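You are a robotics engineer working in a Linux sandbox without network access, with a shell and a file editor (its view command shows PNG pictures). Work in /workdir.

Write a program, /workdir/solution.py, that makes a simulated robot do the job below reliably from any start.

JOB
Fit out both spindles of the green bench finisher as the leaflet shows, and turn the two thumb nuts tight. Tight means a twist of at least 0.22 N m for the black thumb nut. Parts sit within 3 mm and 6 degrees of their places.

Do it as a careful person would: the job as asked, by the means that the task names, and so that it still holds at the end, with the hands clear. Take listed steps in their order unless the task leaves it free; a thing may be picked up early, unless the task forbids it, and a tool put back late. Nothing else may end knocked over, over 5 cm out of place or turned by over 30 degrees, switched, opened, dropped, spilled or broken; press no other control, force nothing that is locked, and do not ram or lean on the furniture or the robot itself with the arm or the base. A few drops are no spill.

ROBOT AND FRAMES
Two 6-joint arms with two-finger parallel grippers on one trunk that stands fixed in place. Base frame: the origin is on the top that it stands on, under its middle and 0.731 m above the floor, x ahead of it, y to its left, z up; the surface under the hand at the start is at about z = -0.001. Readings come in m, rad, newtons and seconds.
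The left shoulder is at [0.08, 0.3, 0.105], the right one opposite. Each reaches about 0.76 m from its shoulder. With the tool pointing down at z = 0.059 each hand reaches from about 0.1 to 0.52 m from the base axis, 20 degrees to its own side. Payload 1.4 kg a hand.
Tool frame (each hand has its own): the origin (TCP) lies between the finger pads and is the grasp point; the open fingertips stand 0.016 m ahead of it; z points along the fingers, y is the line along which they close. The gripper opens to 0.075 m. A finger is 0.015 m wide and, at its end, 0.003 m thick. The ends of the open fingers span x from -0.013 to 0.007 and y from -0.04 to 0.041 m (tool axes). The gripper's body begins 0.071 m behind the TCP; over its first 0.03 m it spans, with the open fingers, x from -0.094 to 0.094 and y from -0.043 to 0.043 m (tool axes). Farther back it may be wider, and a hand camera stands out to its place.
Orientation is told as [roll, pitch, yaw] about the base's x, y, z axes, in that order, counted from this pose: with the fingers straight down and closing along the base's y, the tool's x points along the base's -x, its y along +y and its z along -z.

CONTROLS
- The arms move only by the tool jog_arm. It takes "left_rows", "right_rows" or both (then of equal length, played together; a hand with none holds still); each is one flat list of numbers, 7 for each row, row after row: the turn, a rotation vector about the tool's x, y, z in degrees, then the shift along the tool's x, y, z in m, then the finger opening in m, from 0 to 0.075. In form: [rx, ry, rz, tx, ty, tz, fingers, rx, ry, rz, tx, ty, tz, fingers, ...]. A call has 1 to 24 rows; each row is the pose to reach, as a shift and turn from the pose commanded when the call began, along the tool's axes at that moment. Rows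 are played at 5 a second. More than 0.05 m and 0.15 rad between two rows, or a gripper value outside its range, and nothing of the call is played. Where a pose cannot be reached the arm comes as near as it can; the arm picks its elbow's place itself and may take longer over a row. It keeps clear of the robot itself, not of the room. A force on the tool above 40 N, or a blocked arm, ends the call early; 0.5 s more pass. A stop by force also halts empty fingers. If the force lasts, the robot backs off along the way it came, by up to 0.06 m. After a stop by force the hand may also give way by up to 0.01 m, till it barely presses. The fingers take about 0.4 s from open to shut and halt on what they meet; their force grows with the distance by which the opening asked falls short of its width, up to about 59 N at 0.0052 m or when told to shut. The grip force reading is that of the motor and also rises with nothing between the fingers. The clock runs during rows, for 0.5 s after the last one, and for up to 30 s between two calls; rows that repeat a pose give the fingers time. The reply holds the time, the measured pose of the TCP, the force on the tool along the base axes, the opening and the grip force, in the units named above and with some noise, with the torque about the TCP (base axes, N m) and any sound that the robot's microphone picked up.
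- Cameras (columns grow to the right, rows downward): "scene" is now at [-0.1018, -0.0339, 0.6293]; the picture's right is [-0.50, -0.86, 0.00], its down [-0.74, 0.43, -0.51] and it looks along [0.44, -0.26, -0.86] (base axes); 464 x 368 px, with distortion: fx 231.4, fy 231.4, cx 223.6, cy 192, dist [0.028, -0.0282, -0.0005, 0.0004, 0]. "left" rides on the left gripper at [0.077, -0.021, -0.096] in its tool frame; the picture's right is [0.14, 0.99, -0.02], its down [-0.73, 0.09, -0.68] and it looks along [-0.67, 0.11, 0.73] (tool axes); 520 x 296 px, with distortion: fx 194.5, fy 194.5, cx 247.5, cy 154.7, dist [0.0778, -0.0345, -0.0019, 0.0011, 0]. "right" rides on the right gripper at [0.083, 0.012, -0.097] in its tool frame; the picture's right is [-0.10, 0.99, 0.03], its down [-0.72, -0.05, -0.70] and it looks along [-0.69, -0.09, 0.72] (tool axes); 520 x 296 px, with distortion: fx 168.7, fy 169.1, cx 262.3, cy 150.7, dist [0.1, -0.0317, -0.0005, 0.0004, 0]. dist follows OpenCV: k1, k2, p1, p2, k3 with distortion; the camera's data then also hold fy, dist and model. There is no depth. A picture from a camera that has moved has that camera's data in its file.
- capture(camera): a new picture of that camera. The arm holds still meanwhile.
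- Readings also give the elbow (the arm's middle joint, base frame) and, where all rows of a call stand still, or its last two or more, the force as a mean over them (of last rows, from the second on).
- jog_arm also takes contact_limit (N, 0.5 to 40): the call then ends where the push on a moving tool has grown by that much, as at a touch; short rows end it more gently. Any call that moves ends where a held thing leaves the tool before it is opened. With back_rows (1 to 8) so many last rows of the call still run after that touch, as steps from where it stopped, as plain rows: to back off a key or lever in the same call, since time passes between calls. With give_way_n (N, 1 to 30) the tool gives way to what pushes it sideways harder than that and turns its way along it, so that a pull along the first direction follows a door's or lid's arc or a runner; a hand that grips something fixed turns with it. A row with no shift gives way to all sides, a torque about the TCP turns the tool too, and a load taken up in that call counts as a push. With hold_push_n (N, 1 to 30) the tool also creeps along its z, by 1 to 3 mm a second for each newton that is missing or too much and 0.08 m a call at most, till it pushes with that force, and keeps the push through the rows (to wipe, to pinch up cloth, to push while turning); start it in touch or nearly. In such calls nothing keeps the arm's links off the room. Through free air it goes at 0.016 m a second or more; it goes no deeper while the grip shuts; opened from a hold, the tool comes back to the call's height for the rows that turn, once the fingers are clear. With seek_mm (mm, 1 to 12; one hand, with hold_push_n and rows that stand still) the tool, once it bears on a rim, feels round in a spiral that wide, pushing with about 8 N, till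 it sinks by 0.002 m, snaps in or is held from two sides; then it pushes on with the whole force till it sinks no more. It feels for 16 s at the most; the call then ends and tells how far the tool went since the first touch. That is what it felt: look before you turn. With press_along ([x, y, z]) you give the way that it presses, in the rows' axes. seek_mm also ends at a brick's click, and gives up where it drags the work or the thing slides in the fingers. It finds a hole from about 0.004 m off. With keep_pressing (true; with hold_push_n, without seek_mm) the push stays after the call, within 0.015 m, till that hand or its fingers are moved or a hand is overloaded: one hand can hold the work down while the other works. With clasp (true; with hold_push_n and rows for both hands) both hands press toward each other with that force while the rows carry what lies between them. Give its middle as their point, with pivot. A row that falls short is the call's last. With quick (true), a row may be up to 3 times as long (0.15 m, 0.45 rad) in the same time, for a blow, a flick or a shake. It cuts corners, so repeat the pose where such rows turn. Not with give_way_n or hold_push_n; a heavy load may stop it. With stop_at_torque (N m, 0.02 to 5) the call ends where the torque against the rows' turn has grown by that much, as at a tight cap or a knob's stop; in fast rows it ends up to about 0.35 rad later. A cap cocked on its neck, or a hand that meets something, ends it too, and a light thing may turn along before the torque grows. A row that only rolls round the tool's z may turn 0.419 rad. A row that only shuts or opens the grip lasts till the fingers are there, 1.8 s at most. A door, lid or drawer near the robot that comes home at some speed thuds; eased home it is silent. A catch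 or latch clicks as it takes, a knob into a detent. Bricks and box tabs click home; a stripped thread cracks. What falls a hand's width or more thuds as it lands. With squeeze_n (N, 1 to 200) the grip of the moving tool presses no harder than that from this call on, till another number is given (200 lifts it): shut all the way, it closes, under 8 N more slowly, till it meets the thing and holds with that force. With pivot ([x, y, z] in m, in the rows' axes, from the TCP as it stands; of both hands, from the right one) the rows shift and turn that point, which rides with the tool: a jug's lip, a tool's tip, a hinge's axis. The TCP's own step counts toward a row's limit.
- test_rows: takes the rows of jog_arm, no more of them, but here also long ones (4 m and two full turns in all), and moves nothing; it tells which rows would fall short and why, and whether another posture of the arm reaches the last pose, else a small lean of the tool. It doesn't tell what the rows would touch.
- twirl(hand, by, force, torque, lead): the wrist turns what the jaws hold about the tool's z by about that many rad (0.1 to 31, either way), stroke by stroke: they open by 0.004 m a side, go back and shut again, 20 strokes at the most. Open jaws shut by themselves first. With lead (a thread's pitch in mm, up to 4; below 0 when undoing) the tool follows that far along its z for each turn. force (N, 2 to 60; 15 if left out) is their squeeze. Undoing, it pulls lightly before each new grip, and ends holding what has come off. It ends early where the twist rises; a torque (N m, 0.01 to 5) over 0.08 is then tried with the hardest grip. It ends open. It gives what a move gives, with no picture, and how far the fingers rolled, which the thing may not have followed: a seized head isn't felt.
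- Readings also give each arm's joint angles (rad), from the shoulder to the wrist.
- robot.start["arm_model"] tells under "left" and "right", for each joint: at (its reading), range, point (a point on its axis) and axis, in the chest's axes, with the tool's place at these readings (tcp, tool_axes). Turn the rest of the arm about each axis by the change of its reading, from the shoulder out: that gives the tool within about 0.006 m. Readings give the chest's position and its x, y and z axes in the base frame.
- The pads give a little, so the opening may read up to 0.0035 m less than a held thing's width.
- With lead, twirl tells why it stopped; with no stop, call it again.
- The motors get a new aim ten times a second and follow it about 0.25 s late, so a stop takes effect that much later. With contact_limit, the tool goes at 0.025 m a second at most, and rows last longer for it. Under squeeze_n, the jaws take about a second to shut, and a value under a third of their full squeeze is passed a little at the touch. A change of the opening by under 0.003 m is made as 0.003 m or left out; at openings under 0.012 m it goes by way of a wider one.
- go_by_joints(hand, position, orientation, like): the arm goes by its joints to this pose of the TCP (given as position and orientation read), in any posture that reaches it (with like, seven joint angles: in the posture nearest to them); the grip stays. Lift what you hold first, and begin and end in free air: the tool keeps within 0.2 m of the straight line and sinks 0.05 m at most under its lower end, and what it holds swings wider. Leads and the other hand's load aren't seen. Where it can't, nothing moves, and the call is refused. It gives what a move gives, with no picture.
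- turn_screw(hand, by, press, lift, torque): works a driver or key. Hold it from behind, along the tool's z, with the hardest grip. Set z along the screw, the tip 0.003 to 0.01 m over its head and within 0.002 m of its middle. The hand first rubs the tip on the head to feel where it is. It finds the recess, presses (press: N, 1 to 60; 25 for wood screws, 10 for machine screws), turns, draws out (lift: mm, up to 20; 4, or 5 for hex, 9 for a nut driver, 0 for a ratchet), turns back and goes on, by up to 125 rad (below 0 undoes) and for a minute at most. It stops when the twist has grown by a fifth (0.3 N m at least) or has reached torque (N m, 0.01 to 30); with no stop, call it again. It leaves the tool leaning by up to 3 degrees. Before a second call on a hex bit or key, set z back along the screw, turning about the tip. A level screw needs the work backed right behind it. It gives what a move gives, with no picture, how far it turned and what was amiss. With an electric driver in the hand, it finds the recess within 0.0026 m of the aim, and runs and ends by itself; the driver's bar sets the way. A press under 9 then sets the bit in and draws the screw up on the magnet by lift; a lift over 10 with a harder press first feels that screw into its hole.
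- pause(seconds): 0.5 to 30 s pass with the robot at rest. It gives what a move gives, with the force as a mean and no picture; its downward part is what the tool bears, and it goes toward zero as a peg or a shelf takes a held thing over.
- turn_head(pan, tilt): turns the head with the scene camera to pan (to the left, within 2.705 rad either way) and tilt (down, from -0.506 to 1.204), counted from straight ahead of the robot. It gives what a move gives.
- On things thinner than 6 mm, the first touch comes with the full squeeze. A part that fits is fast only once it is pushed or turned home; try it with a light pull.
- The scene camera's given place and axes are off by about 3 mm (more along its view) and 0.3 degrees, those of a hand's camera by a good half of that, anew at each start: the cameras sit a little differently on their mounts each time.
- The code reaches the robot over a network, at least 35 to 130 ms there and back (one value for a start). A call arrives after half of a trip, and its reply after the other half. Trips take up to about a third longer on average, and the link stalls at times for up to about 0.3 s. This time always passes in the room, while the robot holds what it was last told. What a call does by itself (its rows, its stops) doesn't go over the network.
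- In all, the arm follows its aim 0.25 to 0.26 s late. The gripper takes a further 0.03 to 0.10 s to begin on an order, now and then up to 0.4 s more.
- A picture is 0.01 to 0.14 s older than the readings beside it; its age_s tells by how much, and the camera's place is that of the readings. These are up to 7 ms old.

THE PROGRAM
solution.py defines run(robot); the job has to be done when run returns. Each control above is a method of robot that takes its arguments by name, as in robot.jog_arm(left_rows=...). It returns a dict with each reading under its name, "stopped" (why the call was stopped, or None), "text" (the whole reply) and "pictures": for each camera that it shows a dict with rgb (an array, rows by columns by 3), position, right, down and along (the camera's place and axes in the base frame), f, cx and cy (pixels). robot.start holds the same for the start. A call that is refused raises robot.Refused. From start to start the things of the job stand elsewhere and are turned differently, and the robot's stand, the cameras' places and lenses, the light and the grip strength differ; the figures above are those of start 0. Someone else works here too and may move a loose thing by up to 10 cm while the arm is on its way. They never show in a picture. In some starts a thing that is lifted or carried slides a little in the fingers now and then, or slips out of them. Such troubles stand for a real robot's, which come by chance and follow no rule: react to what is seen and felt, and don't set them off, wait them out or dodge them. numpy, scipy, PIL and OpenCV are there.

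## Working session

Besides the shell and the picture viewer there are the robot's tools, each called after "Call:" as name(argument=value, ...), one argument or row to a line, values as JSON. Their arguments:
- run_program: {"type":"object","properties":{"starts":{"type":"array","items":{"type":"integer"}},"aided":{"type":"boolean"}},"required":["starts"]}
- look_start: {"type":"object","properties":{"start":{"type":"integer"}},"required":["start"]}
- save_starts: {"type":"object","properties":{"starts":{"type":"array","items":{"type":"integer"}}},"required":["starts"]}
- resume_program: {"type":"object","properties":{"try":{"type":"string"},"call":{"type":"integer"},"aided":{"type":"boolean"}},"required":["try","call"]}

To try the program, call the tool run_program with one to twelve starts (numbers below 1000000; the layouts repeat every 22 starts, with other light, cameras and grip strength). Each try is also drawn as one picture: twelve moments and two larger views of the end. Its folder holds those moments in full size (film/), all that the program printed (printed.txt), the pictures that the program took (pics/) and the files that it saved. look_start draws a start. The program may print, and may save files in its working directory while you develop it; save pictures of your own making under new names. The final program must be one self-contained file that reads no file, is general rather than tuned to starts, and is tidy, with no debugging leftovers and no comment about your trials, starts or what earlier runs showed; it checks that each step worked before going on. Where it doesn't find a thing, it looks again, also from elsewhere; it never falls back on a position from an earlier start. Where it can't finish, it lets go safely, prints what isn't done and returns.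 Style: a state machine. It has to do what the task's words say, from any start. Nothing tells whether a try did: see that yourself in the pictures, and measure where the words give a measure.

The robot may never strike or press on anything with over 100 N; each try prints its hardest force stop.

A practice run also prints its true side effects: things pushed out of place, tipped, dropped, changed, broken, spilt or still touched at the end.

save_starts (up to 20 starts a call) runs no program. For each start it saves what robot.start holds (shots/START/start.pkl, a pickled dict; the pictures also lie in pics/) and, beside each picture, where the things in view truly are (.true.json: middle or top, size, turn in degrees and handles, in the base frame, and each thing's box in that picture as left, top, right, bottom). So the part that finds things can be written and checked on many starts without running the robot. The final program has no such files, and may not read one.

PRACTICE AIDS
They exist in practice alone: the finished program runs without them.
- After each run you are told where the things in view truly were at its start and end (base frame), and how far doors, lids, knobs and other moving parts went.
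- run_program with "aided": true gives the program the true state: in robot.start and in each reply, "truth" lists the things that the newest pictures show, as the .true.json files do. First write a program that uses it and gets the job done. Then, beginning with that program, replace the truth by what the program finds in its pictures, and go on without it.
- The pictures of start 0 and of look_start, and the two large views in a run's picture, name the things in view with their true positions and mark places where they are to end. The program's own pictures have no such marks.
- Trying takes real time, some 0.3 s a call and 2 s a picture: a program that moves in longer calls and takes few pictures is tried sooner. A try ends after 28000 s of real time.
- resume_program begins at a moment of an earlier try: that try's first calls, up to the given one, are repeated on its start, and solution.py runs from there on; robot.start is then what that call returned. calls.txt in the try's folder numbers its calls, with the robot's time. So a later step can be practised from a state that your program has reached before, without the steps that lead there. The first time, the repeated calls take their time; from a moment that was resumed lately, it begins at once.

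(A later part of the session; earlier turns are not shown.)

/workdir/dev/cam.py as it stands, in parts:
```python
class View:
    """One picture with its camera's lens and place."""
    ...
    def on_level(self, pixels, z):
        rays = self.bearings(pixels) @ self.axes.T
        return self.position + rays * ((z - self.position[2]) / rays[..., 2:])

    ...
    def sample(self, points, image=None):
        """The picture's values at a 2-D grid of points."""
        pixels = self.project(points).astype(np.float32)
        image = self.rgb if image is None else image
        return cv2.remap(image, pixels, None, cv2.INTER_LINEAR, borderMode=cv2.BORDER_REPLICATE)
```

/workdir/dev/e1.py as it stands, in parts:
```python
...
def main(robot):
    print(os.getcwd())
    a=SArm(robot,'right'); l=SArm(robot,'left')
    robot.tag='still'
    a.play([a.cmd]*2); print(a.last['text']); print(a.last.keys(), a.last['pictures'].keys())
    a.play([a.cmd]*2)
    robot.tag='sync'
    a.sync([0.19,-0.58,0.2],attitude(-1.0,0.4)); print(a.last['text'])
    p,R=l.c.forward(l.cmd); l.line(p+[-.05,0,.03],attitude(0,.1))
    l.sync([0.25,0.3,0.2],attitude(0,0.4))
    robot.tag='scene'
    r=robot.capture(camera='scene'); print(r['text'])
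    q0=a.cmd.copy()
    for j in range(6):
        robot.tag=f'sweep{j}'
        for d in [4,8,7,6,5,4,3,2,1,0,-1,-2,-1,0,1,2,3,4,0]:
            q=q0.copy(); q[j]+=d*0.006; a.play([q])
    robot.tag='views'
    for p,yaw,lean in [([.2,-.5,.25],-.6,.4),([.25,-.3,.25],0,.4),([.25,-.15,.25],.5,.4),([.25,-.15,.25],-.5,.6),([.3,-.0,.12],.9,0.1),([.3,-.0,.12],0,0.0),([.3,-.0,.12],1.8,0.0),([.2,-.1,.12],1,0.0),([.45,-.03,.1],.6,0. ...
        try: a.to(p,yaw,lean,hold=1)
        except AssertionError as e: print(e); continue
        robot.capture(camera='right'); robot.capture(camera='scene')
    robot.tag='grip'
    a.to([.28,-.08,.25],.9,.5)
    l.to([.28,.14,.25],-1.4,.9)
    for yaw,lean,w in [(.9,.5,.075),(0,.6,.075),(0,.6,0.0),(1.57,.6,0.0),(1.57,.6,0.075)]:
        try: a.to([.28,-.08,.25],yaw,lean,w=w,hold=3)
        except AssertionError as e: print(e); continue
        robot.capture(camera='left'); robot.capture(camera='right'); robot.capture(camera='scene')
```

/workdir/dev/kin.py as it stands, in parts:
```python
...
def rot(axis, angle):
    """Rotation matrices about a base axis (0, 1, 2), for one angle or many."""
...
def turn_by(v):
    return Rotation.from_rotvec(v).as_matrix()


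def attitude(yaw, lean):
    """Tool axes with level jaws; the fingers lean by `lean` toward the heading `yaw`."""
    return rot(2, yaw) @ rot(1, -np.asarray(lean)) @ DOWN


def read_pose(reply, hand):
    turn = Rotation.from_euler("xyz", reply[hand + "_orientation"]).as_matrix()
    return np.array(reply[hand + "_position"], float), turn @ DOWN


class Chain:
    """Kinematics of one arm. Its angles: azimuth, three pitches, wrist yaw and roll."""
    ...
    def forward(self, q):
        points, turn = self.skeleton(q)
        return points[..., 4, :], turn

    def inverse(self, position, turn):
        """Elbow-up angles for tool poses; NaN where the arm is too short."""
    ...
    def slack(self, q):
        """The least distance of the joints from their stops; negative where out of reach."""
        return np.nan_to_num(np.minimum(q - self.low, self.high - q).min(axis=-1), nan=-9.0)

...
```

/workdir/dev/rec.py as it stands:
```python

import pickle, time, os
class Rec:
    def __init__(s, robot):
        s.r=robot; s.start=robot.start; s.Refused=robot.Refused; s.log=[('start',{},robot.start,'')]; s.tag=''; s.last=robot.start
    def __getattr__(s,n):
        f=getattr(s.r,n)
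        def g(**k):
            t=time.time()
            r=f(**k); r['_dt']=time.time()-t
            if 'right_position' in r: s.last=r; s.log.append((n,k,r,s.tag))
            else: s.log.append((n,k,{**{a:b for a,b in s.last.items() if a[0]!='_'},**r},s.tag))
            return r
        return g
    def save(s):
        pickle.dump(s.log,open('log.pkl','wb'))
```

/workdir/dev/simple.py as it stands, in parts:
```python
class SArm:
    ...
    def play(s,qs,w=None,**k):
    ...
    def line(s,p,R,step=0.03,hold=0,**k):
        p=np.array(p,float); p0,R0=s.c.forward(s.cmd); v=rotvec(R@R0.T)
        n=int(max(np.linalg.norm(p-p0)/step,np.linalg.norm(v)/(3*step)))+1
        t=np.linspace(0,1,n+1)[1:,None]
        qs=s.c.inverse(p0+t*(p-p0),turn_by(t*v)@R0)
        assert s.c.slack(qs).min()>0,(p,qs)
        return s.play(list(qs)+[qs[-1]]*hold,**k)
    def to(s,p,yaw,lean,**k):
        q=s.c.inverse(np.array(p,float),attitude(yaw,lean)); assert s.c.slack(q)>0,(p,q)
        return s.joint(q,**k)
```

View /workdir/v/m0.png

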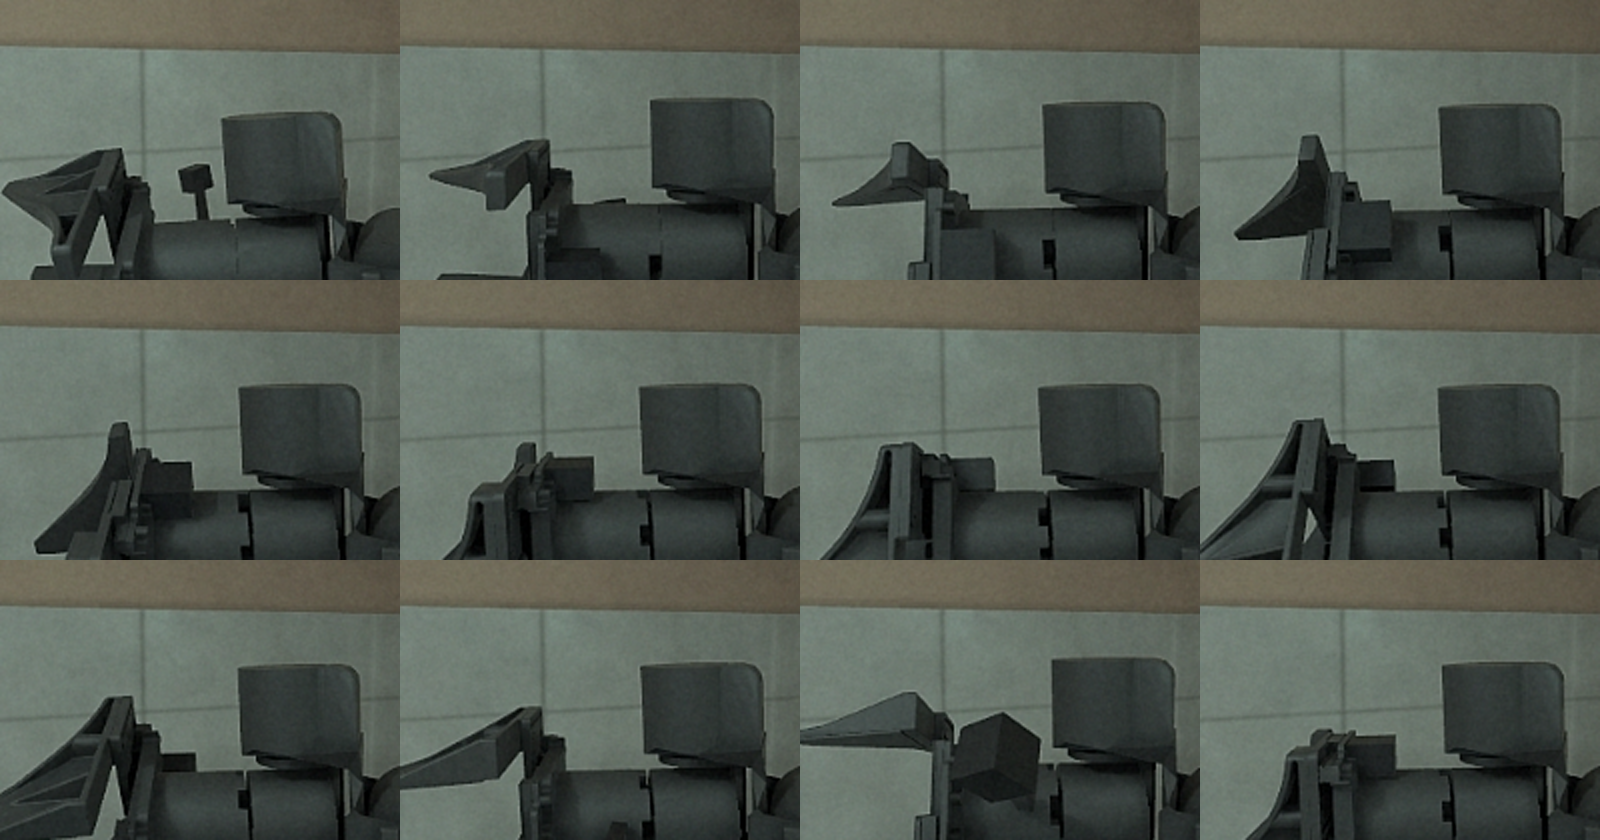

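```bash
cd /workdir; cat > dev/t.py <<'E'
import pickle,sys
exec(open('dev/kin.py').read()+open('dev/cam.py').read())
from scipy.optimize import minimize
L=pickle.load(open('runs/006_start11/log.pkl','rb'))
c=Chain(L[0][2],'right')
Rs=[r for n,k,r,tag in L if n=='capture']
V=[View(r['pictures']['scene']) for r in Rs]
bg=np.percentile(np.array([v.rgb[...,1] for v in V],float),90,axis=0)
Q=[c.inverse(*read_pose(r,'right')) for r in Rs]
print(np.percentile(V[0].rgb[170:340,100:330,1],[5,20,30,40,50,70,90]))
M=[(1/(1+np.exp((cv2.GaussianBlur(v.rgb[...,1].astype(np.float32),(0,0),.7)-85)/4))).astype(np.float32) for v in V]
def hull(dq,idx,st):
    xs=np.arange(-.11,.12,st);ys=np.arange(-.11,.11,st);zs=np.arange(-.16,.03,st)
    G=np.stack(np.meshgrid(xs,ys,zs,indexing='ij'),-1);P=G.reshape(len(xs),-1,3);tot=0
    for i in idx:
        p,R=c.forward(Q[i]+dq);tot=tot+1-V[i].sample(P@R.T+p,M[i])
    return np.exp(-tot*1.5).reshape(G.shape[:3]),xs,ys,zs
f=lambda x:-hull(np.array([x[0],x[1],0,x[2],x[3],0]),range(11),.005)[0].sum()
o=minimize(lambda x:f([0,x[0],x[1],0]),[0,0],method='Nelder-Mead',options=dict(initial_simplex=[[0,0],[.02,0],[0,.02]],maxfev=50));print(o.x)
dq=np.array([0,o.x[0],0,o.x[1],0,0])
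rows=[]
for idx in [range(11),range(11,22)]:
    h,xs,ys,zs=hull(dq,idx,.002);out=[]
    for ax,(u,w) in [(1,(xs,zs)),(0,(ys,zs))]:
        im=cv2.cvtColor(cv2.resize((255-200*h.max(ax).T).astype(np.uint8),None,fx=6,fy=6,interpolation=cv2.INTER_LINEAR),8)
        for t in np.arange(-.16,.12,.02):
            X=int((t-u[0])*3000+3);Y=int((t-w[0])*3000+3);col=(0,0,255) if abs(t)<1e-6 else (255,160,0)
            cv2.line(im,(X,0),(X,999),col);cv2.line(im,(0,Y),(999,Y),col)
            cv2.putText(im,f'{t*1e3:.0f}',(X,565),0,.4,(0,0,0));cv2.putText(im,f'{t*1e3:.0f}',(0,Y),0,.4,(0,0,0))
        out.append(im)
    rows.append(np.hstack(out))
    for z in [.014,.01,.004,-.004,-.02,-.03,-.04,-.05,-.06,-.07,-.08,-.09,-.11,-.13]:
        s=h[:,:,np.argmin(abs(zs-z))]>.3; s[xs>.05]=0
        if s.any(): print(z,'x',(xs[s.any(1)][[0,-1]]*1e3).round(),'y',(ys[s.any(0)][[0,-1]]*1e3).round())
cv2.imwrite('v/m0.png',np.vstack(rows))
H=[cv2.resize(V[i].rgb[165:345,100:340,::-1],None,fx=2.5,fy=2.5,interpolation=cv2.INTER_CUBIC) for i in [5,9,1]]
cv2.imwrite('v/m1.png',np.clip(np.hstack(H)*1.7,0,255))
E
python3 dev/t.py
```

```text
[ 30.  52.  60.  75. 104. 128. 141.]
[-0.13070557  0.16006836]
0.014 x [-62.   6.] y [-56.  54.]
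0.01 x [-70.   6.] y [-58.  56.]
0.004 x [-88.   6.] y [-62.  60.]
-0.004 x [-92.  10.] y [-60.  60.]
-0.02 x [-92.  10.] y [-46.  44.]
-0.03 x [-90. -10.] y [-32.  32.]
-0.04 x [-90. -18.] y [-26.  26.]
-0.05 x [-72. -18.] y [-26.  26.]
-0.06 x [-72.  42.] y [-26.  34.]
-0.07 x [-72. -18.] y [-26.  26.]
-0.08 x [-90. -20.] y [-30.  26.]
-0.09 x [-104.  -20.] y [-70.  26.]
-0.11 x [-110.  -20.] y [-50.  26.]
-0.13 x [-110.  -28.] y [-70.  72.]
0.014 x [-62.   6.] y [-38.  34.]
0.01 x [-72.   6.] y [-40.  36.]
0.004 x [-88.   8.] y [-42.  40.]
-0.004 x [-94.   8.] y [-42.  40.]
-0.02 x [-92.  10.] y [-42.  42.]
-0.03 x [-90. -12.] y [-32.  32.]
-0.04 x [-90. -18.] y [-26.  26.]
-0.05 x [-70. -18.] y [-26.  26.]
-0.06 x [-70.  44.] y [-26.  30.]
-0.07 x [-70. -18.] y [-26.  26.]
-0.08 x [-108.  -20.] y [-32.  24.]
-0.09 x [-108.  -18.] y [-70.  24.]
-0.11 x [-110.  -18.] y [-44.  24.]
-0.13 x [-110.  -30.] y [-32.  64.][ WARN:0@6.474] global loadsave.cpp:1063 imwrite_ Unsupported depth image for selected encoder is fallbacked to CV_8U.
```

View /workdir/v/m0.png

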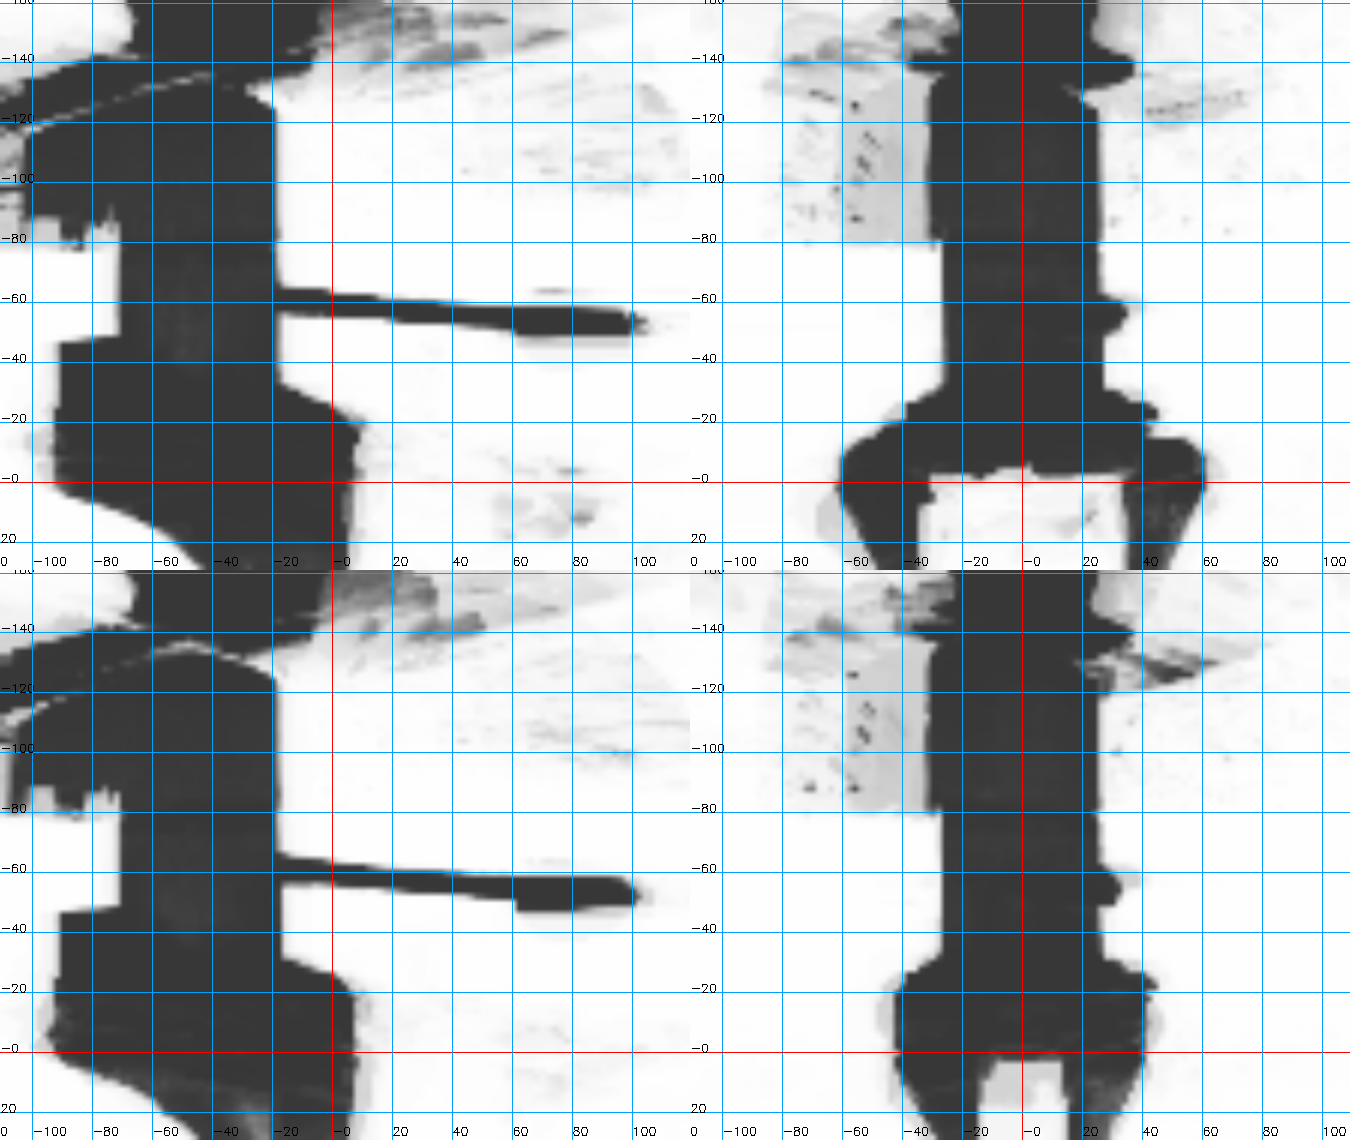

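View /workdir/v/m1.png

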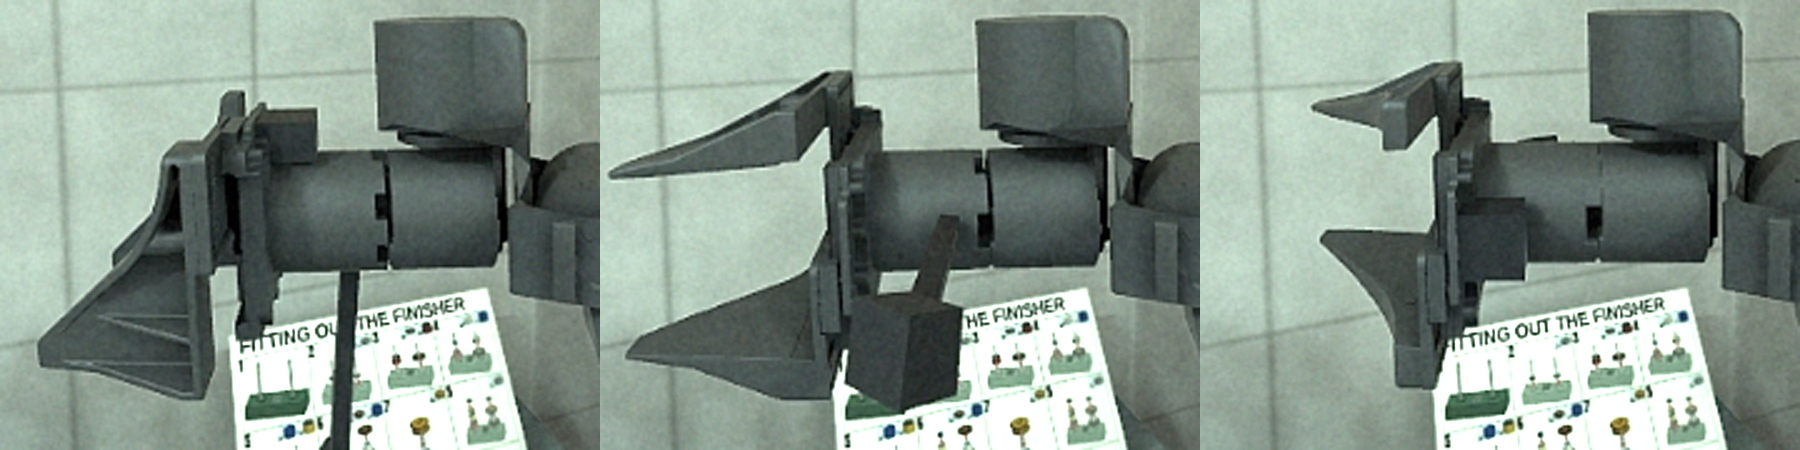

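```bash
cd /workdir; python3 - <<'E'
s=open('dev/t.py').read()
s=s.replace("f([0,x[0],x[1],0])","-hull(np.array([0,0,x[0],x[1],0,0])*1.+np.array([0,-.47*x[0],0,0,0,0]),range(11),.005)[0][:,:,14:].sum()").replace("dq=np.array([0,o.x[0],0,o.x[1],0,0])","dq=np.array([0,-.47*o.x[0],o.x[0],o.x[1],0,0])").replace("[range(11),range(11,22)]","[range(11)]")
s=s.replace("cv2.imwrite('v/m1.png'","#").replace("M=[(1/(1+np.exp((cv2.GaussianBlur(v.rgb[...,1].astype(np.float32),(0,0),.7)-85)/4)))","M=[(1/(1+np.exp((cv2.GaussianBlur(v.rgb[...,1].astype(np.float32),(0,0),.5)-97)/3)))")
open('dev/t.py','w').write(s)
E
python3 dev/t.py
```

```text
[ 30.  52.  60.  75. 104. 128. 141.]
[ 0.20669132 -0.11788372]
0.014 x [-4.  6.] y [-40.  40.]
0.01 x [-8.  8.] y [-42.  42.]
0.004 x [-14.   8.] y [-44.  44.]
-0.004 x [-22.   8.] y [-46.  46.]
-0.02 x [-40.   8.] y [-54.  50.]
-0.03 x [-50.  10.] y [-58.  58.]
-0.04 x [-66.  10.] y [-64.  58.]
-0.05 x [-96.   8.] y [-70.  68.]
-0.06 x [-98.  34.] y [-68.  68.]
-0.07 x [-100.   28.] y [-64.  64.]
-0.08 x [-100.   12.] y [-46.  48.]
-0.09 x [-100.   -8.] y [-34.  32.]
-0.11 x [-78. -20.] y [-26.  24.]
-0.13 x [-78. -22.] y [-32.  22.]
```

View /workdir/v/m0.png

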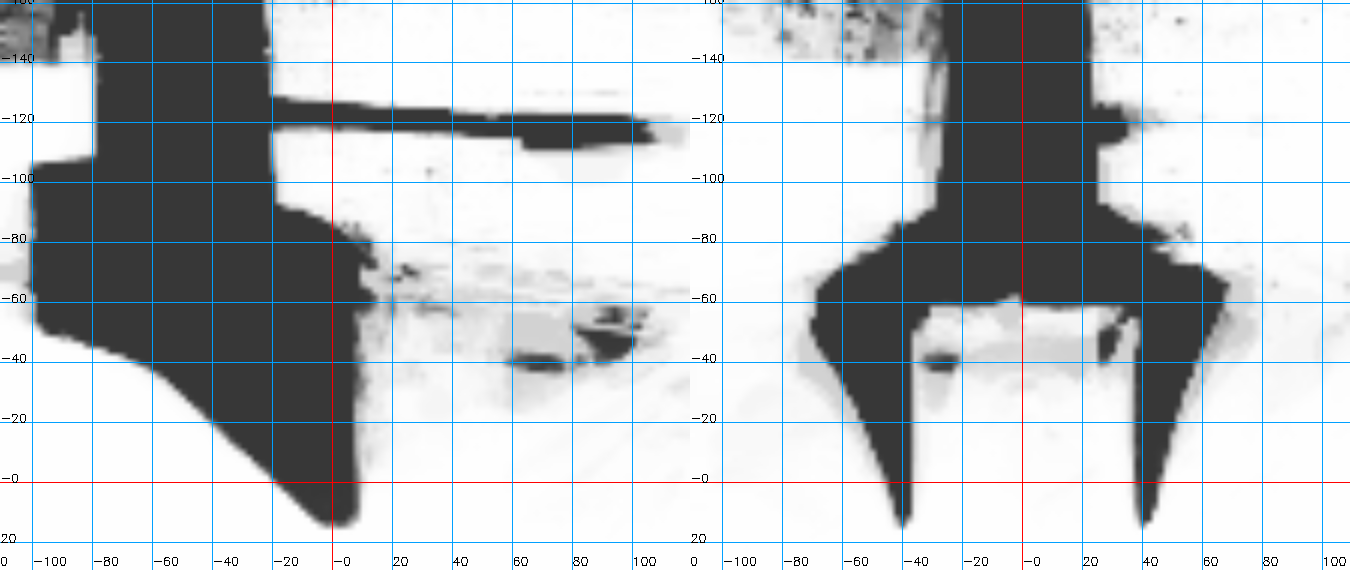

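```bash
cd /workdir; cat > dev/t.py <<'E'
import pickle,sys
exec(open('dev/kin.py').read()+open('dev/cam.py').read())
np.set_printoptions(precision=3,suppress=True,linewidth=180)
L=pickle.load(open('runs/006_start11/log.pkl','rb'))
print({t['name'] for n,k,r,tag in L for t in r.get('truth',[])})
c=Chain(L[0][2],'right')
for lean in [-.2,-.3,-.35,-.4,-.5,-.6]:
    o=[]
    for r in [.28,.33,.37,.42]:
        Y,Z=np.meshgrid(np.arange(0,2.6,.02),np.arange(.1,.4,.002))
        q=c.inverse(np.stack([Y*0+.06+r,Y*0-.3,Z],-1),attitude(Y,Y*0+lean));ok=c.slack(q)>.03
        j=np.argmax(np.where(ok,Z,0));o.append((Z.ravel()[j].round(3).item(),Y.ravel()[j].round(2).item()))
    print(lean,o,q.reshape(-1,6)[j])
s=L[0][2];v=View(s['pictures']['scene'])
f=lambda x,y:np.array([130+(x+.5)/6-.5,10+(y+.5)/6-.5])
z0=-.009
b=v.on_level(f(488,948),z0);print('front-left bottom',b)
for h in [.035,.04,.045]: print(h,v.on_level([f(480,905),f(862,733),f(775,635),f(405,778),f(527,795),f(740,708)],z0+h)[:,:2].ravel())
for h in [.18,.19,.2]: print(h,v.on_level([f(512,598),f(760,495)],z0+h)[:,:2].ravel())
print(v.on_level([f(297,760),f(842,562),f(205,585)],z0))
for h in [.22,.25,.28]: print(h,v.on_level([f(100,235),f(770,68)],z0+h)[:,:2].ravel())
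E
python3 dev/t.py
```

```text
{'right cream footbed', 'black round brush', 'yellow sanding drum', 'blue spacer', 'red sanding drum', 'brown round brush', 'steel flange', 'black thumb nut', 'pink buckle strap', 'right black outsole', 'pink heel cup', 'brass burnishing disc', 'pink flower strap', 'right cork midsole', 'white felt mop'}
-0.2 [(0.204, 2.26), (0.204, 2.2), (0.198, 2.2), (0.18, 2.16)] [ 0.166  0.441  0.872  1.746  0.182 -2.001]
-0.3 [(0.22, 2.28), (0.224, 2.26), (0.218, 2.22), (0.204, 2.2)] [ 0.199  0.402  0.865  1.746  0.272 -2.019]
-0.35 [(0.23, 2.32), (0.232, 2.24), (0.23, 2.24), (0.214, 2.2)] [ 0.216  0.39   0.861  1.745  0.319 -2.007]
-0.4 [(0.24, 2.34), (0.244, 2.28), (0.24, 2.24), (0.226, 2.22)] [ 0.231  0.37   0.861  1.74   0.364 -2.02 ]
-0.5 [(0.258, 2.36), (0.264, 2.3), (0.262, 2.26), (0.25, 2.24)] [ 0.262  0.343  0.848  1.738  0.456 -2.028]
-0.6 [(0.28, 2.4), (0.286, 2.32), (0.284, 2.28), (0.272, 2.24)] [ 0.292  0.328  0.83   1.738  0.553 -2.018]
front-left bottom [ 0.336 -0.16  -0.009]
0.035 [ 0.341 -0.16   0.358 -0.419  0.455 -0.413  0.446 -0.157  0.403 -0.217  0.409 -0.363]
0.04 [ 0.337 -0.159  0.354 -0.416  0.45  -0.41   0.442 -0.156  0.399 -0.215  0.405 -0.36 ]
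0.045 [ 0.334 -0.158  0.351 -0.412  0.446 -0.407  0.437 -0.155  0.394 -0.213  0.401 -0.357]
0.18 [ 0.402 -0.217  0.416 -0.365]
0.19 [ 0.391 -0.213  0.405 -0.358]
0.2 [ 0.38  -0.209  0.394 -0.351]
[[ 0.522 -0.109 -0.009]
 [ 0.53  -0.513 -0.009]
 [ 0.703 -0.105 -0.009]]
0.22 [ 0.727 -0.112  0.729 -0.542]
0.25 [ 0.668 -0.106  0.67  -0.506]
0.28 [ 0.609 -0.1    0.611 -0.469]
```

```bash
cd /workdir; cat >> dev/simple.py <<'E'
    DB=np.array([0.006,0.021,0.018,0.024,0.018,0.017])
    def follow(s,qs,hold=0,**k):
        qs=np.array(qs); d=np.diff(np.vstack([s.q(),qs]),axis=0)
        out=np.clip(qs+s.DB*np.clip(d/0.004,-1,1),s.c.low+.004,s.c.high-.004)
        return s.play(list(out)+[out[-1]]*hold,**k)
    def rise(s,z):
        p,R=s.c.forward(s.q()); qs=[]
        while p[2]<z:
            p=p+[0,0,.01]; q=s.c.inverse(p,R)
            while q[3]>s.c.high[3]-.04:
                D=turn_by(-.01*rot(2,q[0])[:,1]); piv=np.array([p[0],p[1],max(.19,p[2])])
                p=piv+D@(p-piv); R=D@R; q=s.c.inverse(p,R)
            qs.append(q)
        return s.follow(qs)
E
cat > dev/e3.py <<'E'

VIEWS=[(-.9,.25,.27,0,.5),(-.75,.3,.25,-2.2,-.6),(-.75,.42,.25,-2.2,-.6),(-.3,.42,.26,-2.2,-.65),(.1,.42,.26,-2.2,-.65),(.6,.42,.25,-2.2,-.6),(.9,.25,.25,-2.2,-.6),(0.2,.2,.25,-2.2,-.65),(-.7,.18,.25,-2.2,-.7),(0,.2,.25,0,.45),(.3,.3,.26,0,.45),(.6,.42,.25,2.2,-.6),(.2,.4,.26,2.2,-.65),(-.2,.4,.26,2.2,-.65),(-.7,.4,.25,2.2,-.6)]
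def pose(az,r,z,yaw,lean): return [.06+r*np.cos(az),-.3+r*np.sin(az),z],az+yaw,lean
def run(robot):
    robot=Rec(robot)
    try: main(robot)
    finally: robot.save()
def main(robot):
    a=SArm(robot,'right'); c=a.c
    robot.tag='rise'; a.rise(.25)
    robot.turn_head(pan=-0.45,tilt=0.95)
    robot.tag='scene'
    a.to(*pose(1.1,.2,.27,0,.5)); robot.capture(camera='scene')
    a.to(*pose(-1.2,.2,.27,0,.5)); robot.capture(camera='scene')
    robot.tag='views'
    for v in VIEWS:
        a.to(*pose(*v),step=.045,hold=1); robot.capture(camera='right')
E
cat dev/kin.py dev/rec.py dev/simple.py dev/e3.py > solution.py; python3 -c "
from solution import *
c=Chain(pickle.load(open('shots/11/start.pkl','rb')),'right')
for v in VIEWS+[(1.1,.2,.27,0,.5)]:
    p,y,l=pose(*v);q=c.inverse(np.array(p),attitude(y,l));print(q.round(2),c.slack(q).round(3))
"
```

```text
[-0.9  -0.22  1.2   1.66 -0.   -0.  ] 0.12
[-1.19 -0.1   1.39  1.72 -0.59  1.8 ] 0.059
[-1.05  0.32  0.93  1.67 -0.56  1.97] 0.094
[-0.61  0.31  0.93  1.67 -0.61  1.96] 0.098
[-0.21  0.31  0.93  1.67 -0.61  1.96] 0.098
[ 0.3   0.32  0.93  1.67 -0.56  1.97] 0.093
[ 0.35 -0.24  1.51  1.81 -0.6   1.67] -0.039
[-0.54 -0.35  1.61  1.96 -0.65  1.43] -0.189
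[-1.56 -0.38  1.66  2.05 -0.68  1.27] -0.276
[ 0.   -0.38  1.38  1.69  0.    0.  ] 0.089
[ 0.3  -0.01  1.06  1.65  0.    0.  ] 0.129
[ 0.9   0.32  0.93  1.67  0.56 -1.97] 0.094
[ 0.53  0.24  1.03  1.66  0.62 -1.94] 0.118
[ 0.13  0.24  1.03  1.66  0.62 -1.94] 0.118
[-0.39  0.24  1.03  1.66  0.57 -1.95] 0.113
[ 1.1  -0.38  1.3   1.72  0.    0.  ] 0.059
```

```bash
cd /workdir; sed -i 's/(.9,.25,.25,-2.2,-.6),(0.2,.2,.25,-2.2,-.65),(-.7,.18,.25,-2.2,-.7)/(.9,.25,.25,-2.45,-.6),(0.2,.2,.25,-2.6,-.65),(-.6,.18,.25,-2.7,-.7)/' dev/e3.py; cat dev/kin.py dev/rec.py dev/simple.py dev/e3.py > solution.py; python3 -c "
from solution import *
c=Chain(pickle.load(open('shots/11/start.pkl','rb')),'right')
for v in VIEWS[6:9]:
    p,y,l=pose(*v);q=c.inverse(np.array(p),attitude(y,l));print(q.round(2),c.slack(q).round(3))
"
```

```text
[ 0.39 -0.4   1.62  1.68 -0.55  2.01] 0.046
[-0.5  -0.63  1.75  1.78 -0.61  1.98] -0.001
[-1.45 -0.74  1.81  1.85 -0.67  1.93] -0.069
```

Call:
run_program(
  starts=[0,4,21],
  aided=true,
)

```text
start 0: the program crashed; ended at 29 s after 22 calls; force stops 0; side effects: none; picture: runs/007_start0/film.png
truly, at the start (base frame, m): steel flange middle [0.498, -0.37, 0.004], turned 95.0 degrees; red sanding drum middle [0.245, -0.323, 0.015], turned 104.0 degrees; blue spacer middle [0.192, -0.134, 0.007], turned -72.0 degrees; yellow sanding drum middle [0.089, -0.099, 0.013], turned -36.0 degrees; blue spacer middle [0.146, 0.035, 0.007], turned 27.0 degrees; brass burnishing disc middle [0.363, -0.06, 0.007], turned 92.0 degrees; steel flange middle [0.452, 0.06, 0.004], turned -140.0 degrees; steel flange middle [0.32, 0.051, 0.004], turned 81.0 degrees; black round brush middle [0.293, -0.204, 0.017], turned -32.0 degrees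; white felt mop middle [0.508, -0.001, 0.009], turned -24.0 degrees; blue spacer middle [0.508, -0.546, 0.007], turned 109.0 degrees; brown round brush middle [0.263, -0.504, 0.017], turned -115.0 degrees; steel flange middle [0.483, -0.429, 0.004], turned 96.0 degrees; black thumb nut middle [0.226, -0.015, 0.008], turned -64.0 degrees; black thumb nut middle [0.393, -0.458, 0.008], turned 162.0 degrees; pink buckle strap middle [0.438, 0.248, 0.032], turned 4.0 degrees
truly, at the end (base frame, m): steel flange middle [0.498, -0.37, 0.004], turned 95.0 degrees; red sanding drum middle [0.245, -0.323, 0.015], turned 104.0 degrees; blue spacer middle [0.192, -0.134, 0.007], turned -72.0 degrees; yellow sanding drum middle [0.089, -0.099, 0.013], turned -36.0 degrees; blue spacer middle [0.146, 0.035, 0.007], turned 27.0 degrees; brass burnishing disc middle [0.363, -0.06, 0.007], turned 92.0 degrees; steel flange middle [0.452, 0.06, 0.004], turned -140.0 degrees; steel flange middle [0.32, 0.051, 0.004], turned 81.0 degrees; black round brush middle [0.293, -0.204, 0.017], turned -32.0 degrees; white felt mop middle [0.508, -0.001, 0.009], turned -24.0 degrees; blue spacer middle [0.508, -0.546, 0.007], turned 109.0 degrees; brown round brush middle [0.263, -0.504, 0.017], turned -115.0 degrees; steel flange middle [0.483, -0.429, 0.004], turned 96.0 degrees; black thumb nut middle [0.226, -0.015, 0.008], turned -64.0 degrees; black thumb nut middle [0.393, -0.458, 0.008], turned 162.0 degrees; pink buckle strap middle [0.438, 0.248, 0.032], turned 4.0 degrees
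Traceback (most recent call last):
  File "solution.py", line 187, in run
    try: main(robot)
         ~~~~^^^^^^^
  File "solution.py", line 198, in main
    a.to(*pose(*v),step=.045,hold=1); robot.capture(camera='right')
    ~~~~^^^^^^^^^^^^^^^^^^^^^^^^^^^^
  File "solution.py", line 166, in to
    q=s.c.inverse(np.array(p,float),attitude(yaw,lean)); assert s.c.slack(q)>0,(p,q)
                                                                ^^^^^^^^^^^^^^
AssertionError: ([np.float64(0.2085604106837421), np.float64(-0.40163564521110634), 0.25], array([-1.44958437, -0.73989307,  1.81004992,  1.84302945, -0.66771921,
        1.92994106]))

start 4: the program crashed; ended at 28 s after 20 calls; force stops 0; side effects: none; picture: runs/007_start4/film.png
truly, at the start (base frame, m): steel flange middle [0.181, -0.233, 0.002], turned -155.0 degrees; red sanding drum middle [0.384, -0.101, 0.013], turned 71.0 degrees; blue spacer middle [0.593, -0.027, 0.005], turned -51.0 degrees; yellow sanding drum middle [0.392, -0.011, 0.011], turned 73.0 degrees; blue spacer middle [0.294, -0.061, 0.005], turned -165.0 degrees; brass burnishing disc middle [0.523, -0.032, 0.005], turned -166.0 degrees; steel flange middle [0.474, -0.106, 0.002], turned -78.0 degrees; black round brush middle [0.438, -0.53, 0.014], turned 60.0 degrees; white felt mop middle [0.136, -0.56, 0.007], turned 48.0 degrees; brown round brush middle [0.226, -0.344, 0.014], turned -71.0 degrees; black thumb nut middle [0.273, -0.166, 0.006], turned 96.0 degrees; pink heel cup middle [0.48, 0.296, 0.024], turned 1.0 degrees; pink buckle strap middle [0.487, 0.209, 0.03], turned 1.0 degrees; right black outsole middle [0.285, 0.305, 0.015], turned -5.0 degrees; right cork midsole middle [0.327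, 0.199, 0.004], turned 1.0 degrees; pink flower strap middle [0.488, 0.114, 0.024], turned 1.0 degrees
truly, at the end (base frame, m): steel flange middle [0.181, -0.233, 0.002], turned -155.0 degrees; red sanding drum middle [0.384, -0.101, 0.013], turned 71.0 degrees; blue spacer middle [0.593, -0.027, 0.005], turned -51.0 degrees; yellow sanding drum middle [0.392, -0.011, 0.011], turned 73.0 degrees; blue spacer middle [0.294, -0.061, 0.005], turned -165.0 degrees; brass burnishing disc middle [0.523, -0.032, 0.005], turned -166.0 degrees; steel flange middle [0.474, -0.106, 0.002], turned -78.0 degrees; steel flange middle [0.284, -0.595, 0.002], turned 86.0 degrees; black round brush middle [0.438, -0.53, 0.014], turned 60.0 degrees; white felt mop middle [0.136, -0.56, 0.007], turned 48.0 degrees; brown round brush middle [0.226, -0.344, 0.014], turned -71.0 degrees; steel flange middle [0.22, -0.459, 0.002], turned -115.0 degrees; black thumb nut middle [0.273, -0.166, 0.006], turned 96.0 degrees; black thumb nut middle [0.389, -0.61, 0.006], turned -160.0 degrees; pink heel cup middle [0.48, 0.296, 0.024], turned 1.0 degrees; pink buckle strap middle [0.487, 0.209, 0.03], turned 1.0 degrees
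Traceback (most recent call last):
  File "solution.py", line 187, in run
    try: main(robot)
         ~~~~^^^^^^^
  File "solution.py", line 198, in main
    a.to(*pose(*v),step=.045,hold=1); robot.capture(camera='right')
    ~~~~^^^^^^^^^^^^^^^^^^^^^^^^^^^^
  File "solution.py", line 166, in to
    q=s.c.inverse(np.array(p,float),attitude(yaw,lean)); assert s.c.slack(q)>0,(p,q)
                                                                ^^^^^^^^^^^^^^
AssertionError: ([np.float64(0.25601331556824836), np.float64(-0.26026613384098773), 0.25], array([-0.49613943, -0.63224879,  1.75322231,  1.77701361, -0.60885472,
        1.98074282]))

start 21: the program crashed; ended at 28 s after 20 calls; force stops 0; side effects: none; picture: runs/007_start21/film.png
truly, at the start (base frame, m): steel flange middle [0.525, -0.029, 0.003], turned 66.0 degrees; red sanding drum middle [0.167, -0.32, 0.015], turned 171.0 degrees; blue spacer middle [0.294, -0.195, 0.006], turned 127.0 degrees; yellow sanding drum middle [0.221, -0.209, 0.013], turned 91.0 degrees; brass burnishing disc middle [0.298, -0.261, 0.007], turned -142.0 degrees; steel flange middle [0.323, -0.093, 0.003], turned 106.0 degrees; steel flange middle [0.233, -0.372, 0.003], turned 102.0 degrees; black round brush middle [0.308, -0.432, 0.017], turned 10.0 degrees; white felt mop middle [0.328, -0.524, 0.009], turned -94.0 degrees; blue spacer middle [0.138, -0.548, 0.006], turned 145.0 degrees; brown round brush middle [0.436, -0.555, 0.017], turned -125.0 degrees; steel flange middle [0.299, -0.609, 0.003], turned -88.0 degrees; black thumb nut middle [0.47, -0.069, 0.008], turned -154.0 degrees; black thumb nut middle [0.61, -0.578, 0.008], turned 98.0 degrees; pink heel cup middle [0.458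, 0.283, 0.022], turned 5.0 degrees; pink buckle strap middle [0.47, 0.205, 0.027], turned 5.0 degrees
truly, at the end (base frame, m): steel flange middle [0.525, -0.029, 0.003], turned 66.0 degrees; red sanding drum middle [0.167, -0.32, 0.015], turned 171.0 degrees; blue spacer middle [0.294, -0.195, 0.006], turned 127.0 degrees; yellow sanding drum middle [0.221, -0.209, 0.013], turned 91.0 degrees; blue spacer middle [0.512, -0.33, 0.006], turned -73.0 degrees; brass burnishing disc middle [0.298, -0.261, 0.007], turned -142.0 degrees; steel flange middle [0.323, -0.093, 0.003], turned 106.0 degrees; steel flange middle [0.233, -0.372, 0.003], turned 102.0 degrees; black round brush middle [0.308, -0.432, 0.017], turned 10.0 degrees; white felt mop middle [0.328, -0.524, 0.009], turned -94.0 degrees; brown round brush middle [0.436, -0.555, 0.017], turned -125.0 degrees; steel flange middle [0.299, -0.609, 0.003], turned -88.0 degrees; black thumb nut middle [0.47, -0.069, 0.008], turned -154.0 degrees; pink heel cup middle [0.458, 0.283, 0.022], turned 5.0 degrees; pink buckle strap middle [0.47, 0.205, 0.027], turned 5.0 degrees; right cork midsole middle [0.323, 0.184, 0.004], turned 3.0 degrees
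Traceback (most recent call last):
  File "solution.py", line 187, in run
    try: main(robot)
         ~~~~^^^^^^^
  File "solution.py", line 198, in main
    a.to(*pose(*v),step=.045,hold=1); robot.capture(camera='right')
    ~~~~^^^^^^^^^^^^^^^^^^^^^^^^^^^^
  File "solution.py", line 166, in to
    q=s.c.inverse(np.array(p,float),attitude(yaw,lean)); assert s.c.slack(q)>0,(p,q)
                                                                ^^^^^^^^^^^^^^
AssertionError: ([np.float64(0.25601331556824836), np.float64(-0.26026613384098773), 0.25], array([-0.49622401, -0.63160882,  1.75276938,  1.7768838 , -0.60887512,
        1.98064277]))
```

```bash
cd /workdir; sed -i 's/(0.2,.2,.25,-2.6,-.65),(-.6,.18,.25,-2.7,-.7)/(0.2,.21,.24,-2.62,-.65),(-.6,.21,.24,-2.62,-.65)/' dev/e3.py; cat dev/kin.py dev/rec.py dev/simple.py dev/e3.py > solution.py; python3 -c "
from solution import *
c=Chain(pickle.load(open('shots/11/start.pkl','rb')),'right')
for v in VIEWS[6:9]:
    p,y,l=pose(*v);q=c.inverse(np.array(p),attitude(y,l));print(q.round(2),c.slack(q).round(3))
ims=[]
for i in [0,21]:
    L=pickle.load(open(f'runs/007_start{i}/log.pkl','rb'))
    V=[r['pictures']['right']['rgb'][::-1,::-1,::-1] for n,k,r,t in L if n=='capture' and t=='views']
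    ims+=V[1:7] if i==0 else V[2:5]
cv2.imwrite('v/m0.png',np.vstack([np.hstack(ims[r*3:r*3+3]) for r in range(3)]))
"
```

```text
[ 0.39 -0.4   1.62  1.68 -0.55  2.01] 0.046
[-0.43 -0.65  1.81  1.68 -0.59  2.08] -0.019
[-1.23 -0.64  1.81  1.68 -0.59  2.08] -0.019
```

View /workdir/v/m0.png

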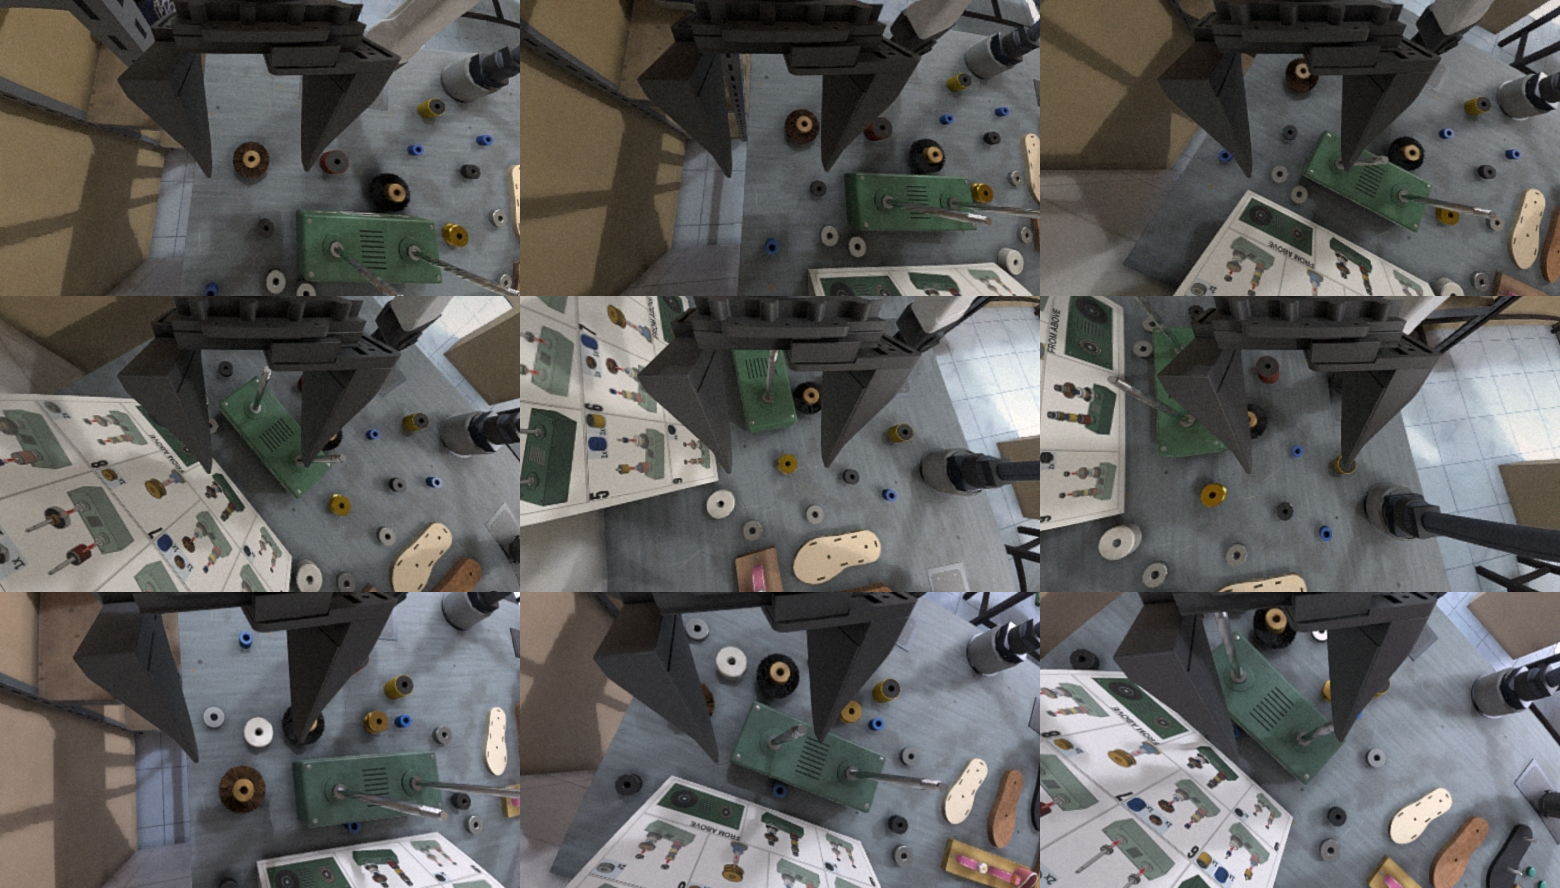

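```bash
cd /workdir; cat > dev/t.py <<'E'
import pickle,sys,json
exec(open('dev/kin.py').read()+open('dev/cam.py').read())
ims=[]
allp=np.array([x['centre'] for i in range(40) for x in json.load(open(f'shots/{i}/pics/000_scene.true.json'))['things'] if not x['name'].startswith(('pink','right'))])
for i in [0,1,5,6,9,14,18,20]:
    s=pickle.load(open(f'shots/{i}/start.pkl','rb'));v=View(s['pictures']['scene'])
    z0=json.load(open(f'shots/{i}/pics/000_scene.true.json'))['things'][0]['foot_top_z'][0]
    st=.003;x,y=np.meshgrid(np.arange(.85,-.15,-st),np.arange(.45,-.95,-st),indexing='ij')
    im=np.clip(v.sample(np.dstack([x,y,x*0+z0]))[...,::-1]*1.4,0,255).astype(np.uint8).copy()
    for t in np.arange(-1,1,.1):
        for u in np.arange(-1,1,.1): cv2.circle(im,(round((.45-u)/st),round((.85-t)/st)),1,(0,255,255) if abs(t*u)>1e-6 else (0,0,255),-1)
    if i==0:
        for p in allp: cv2.circle(im,(round((.45-p[1])/st),round((.85-p[0])/st)),1,(255,0,255),-1)
    ims.append(im)
cv2.imwrite('v/m0.png',np.vstack([np.hstack(ims[r*4:r*4+4]) for r in range(2)]))
E
python3 dev/t.py
```

```text
(no output)
```

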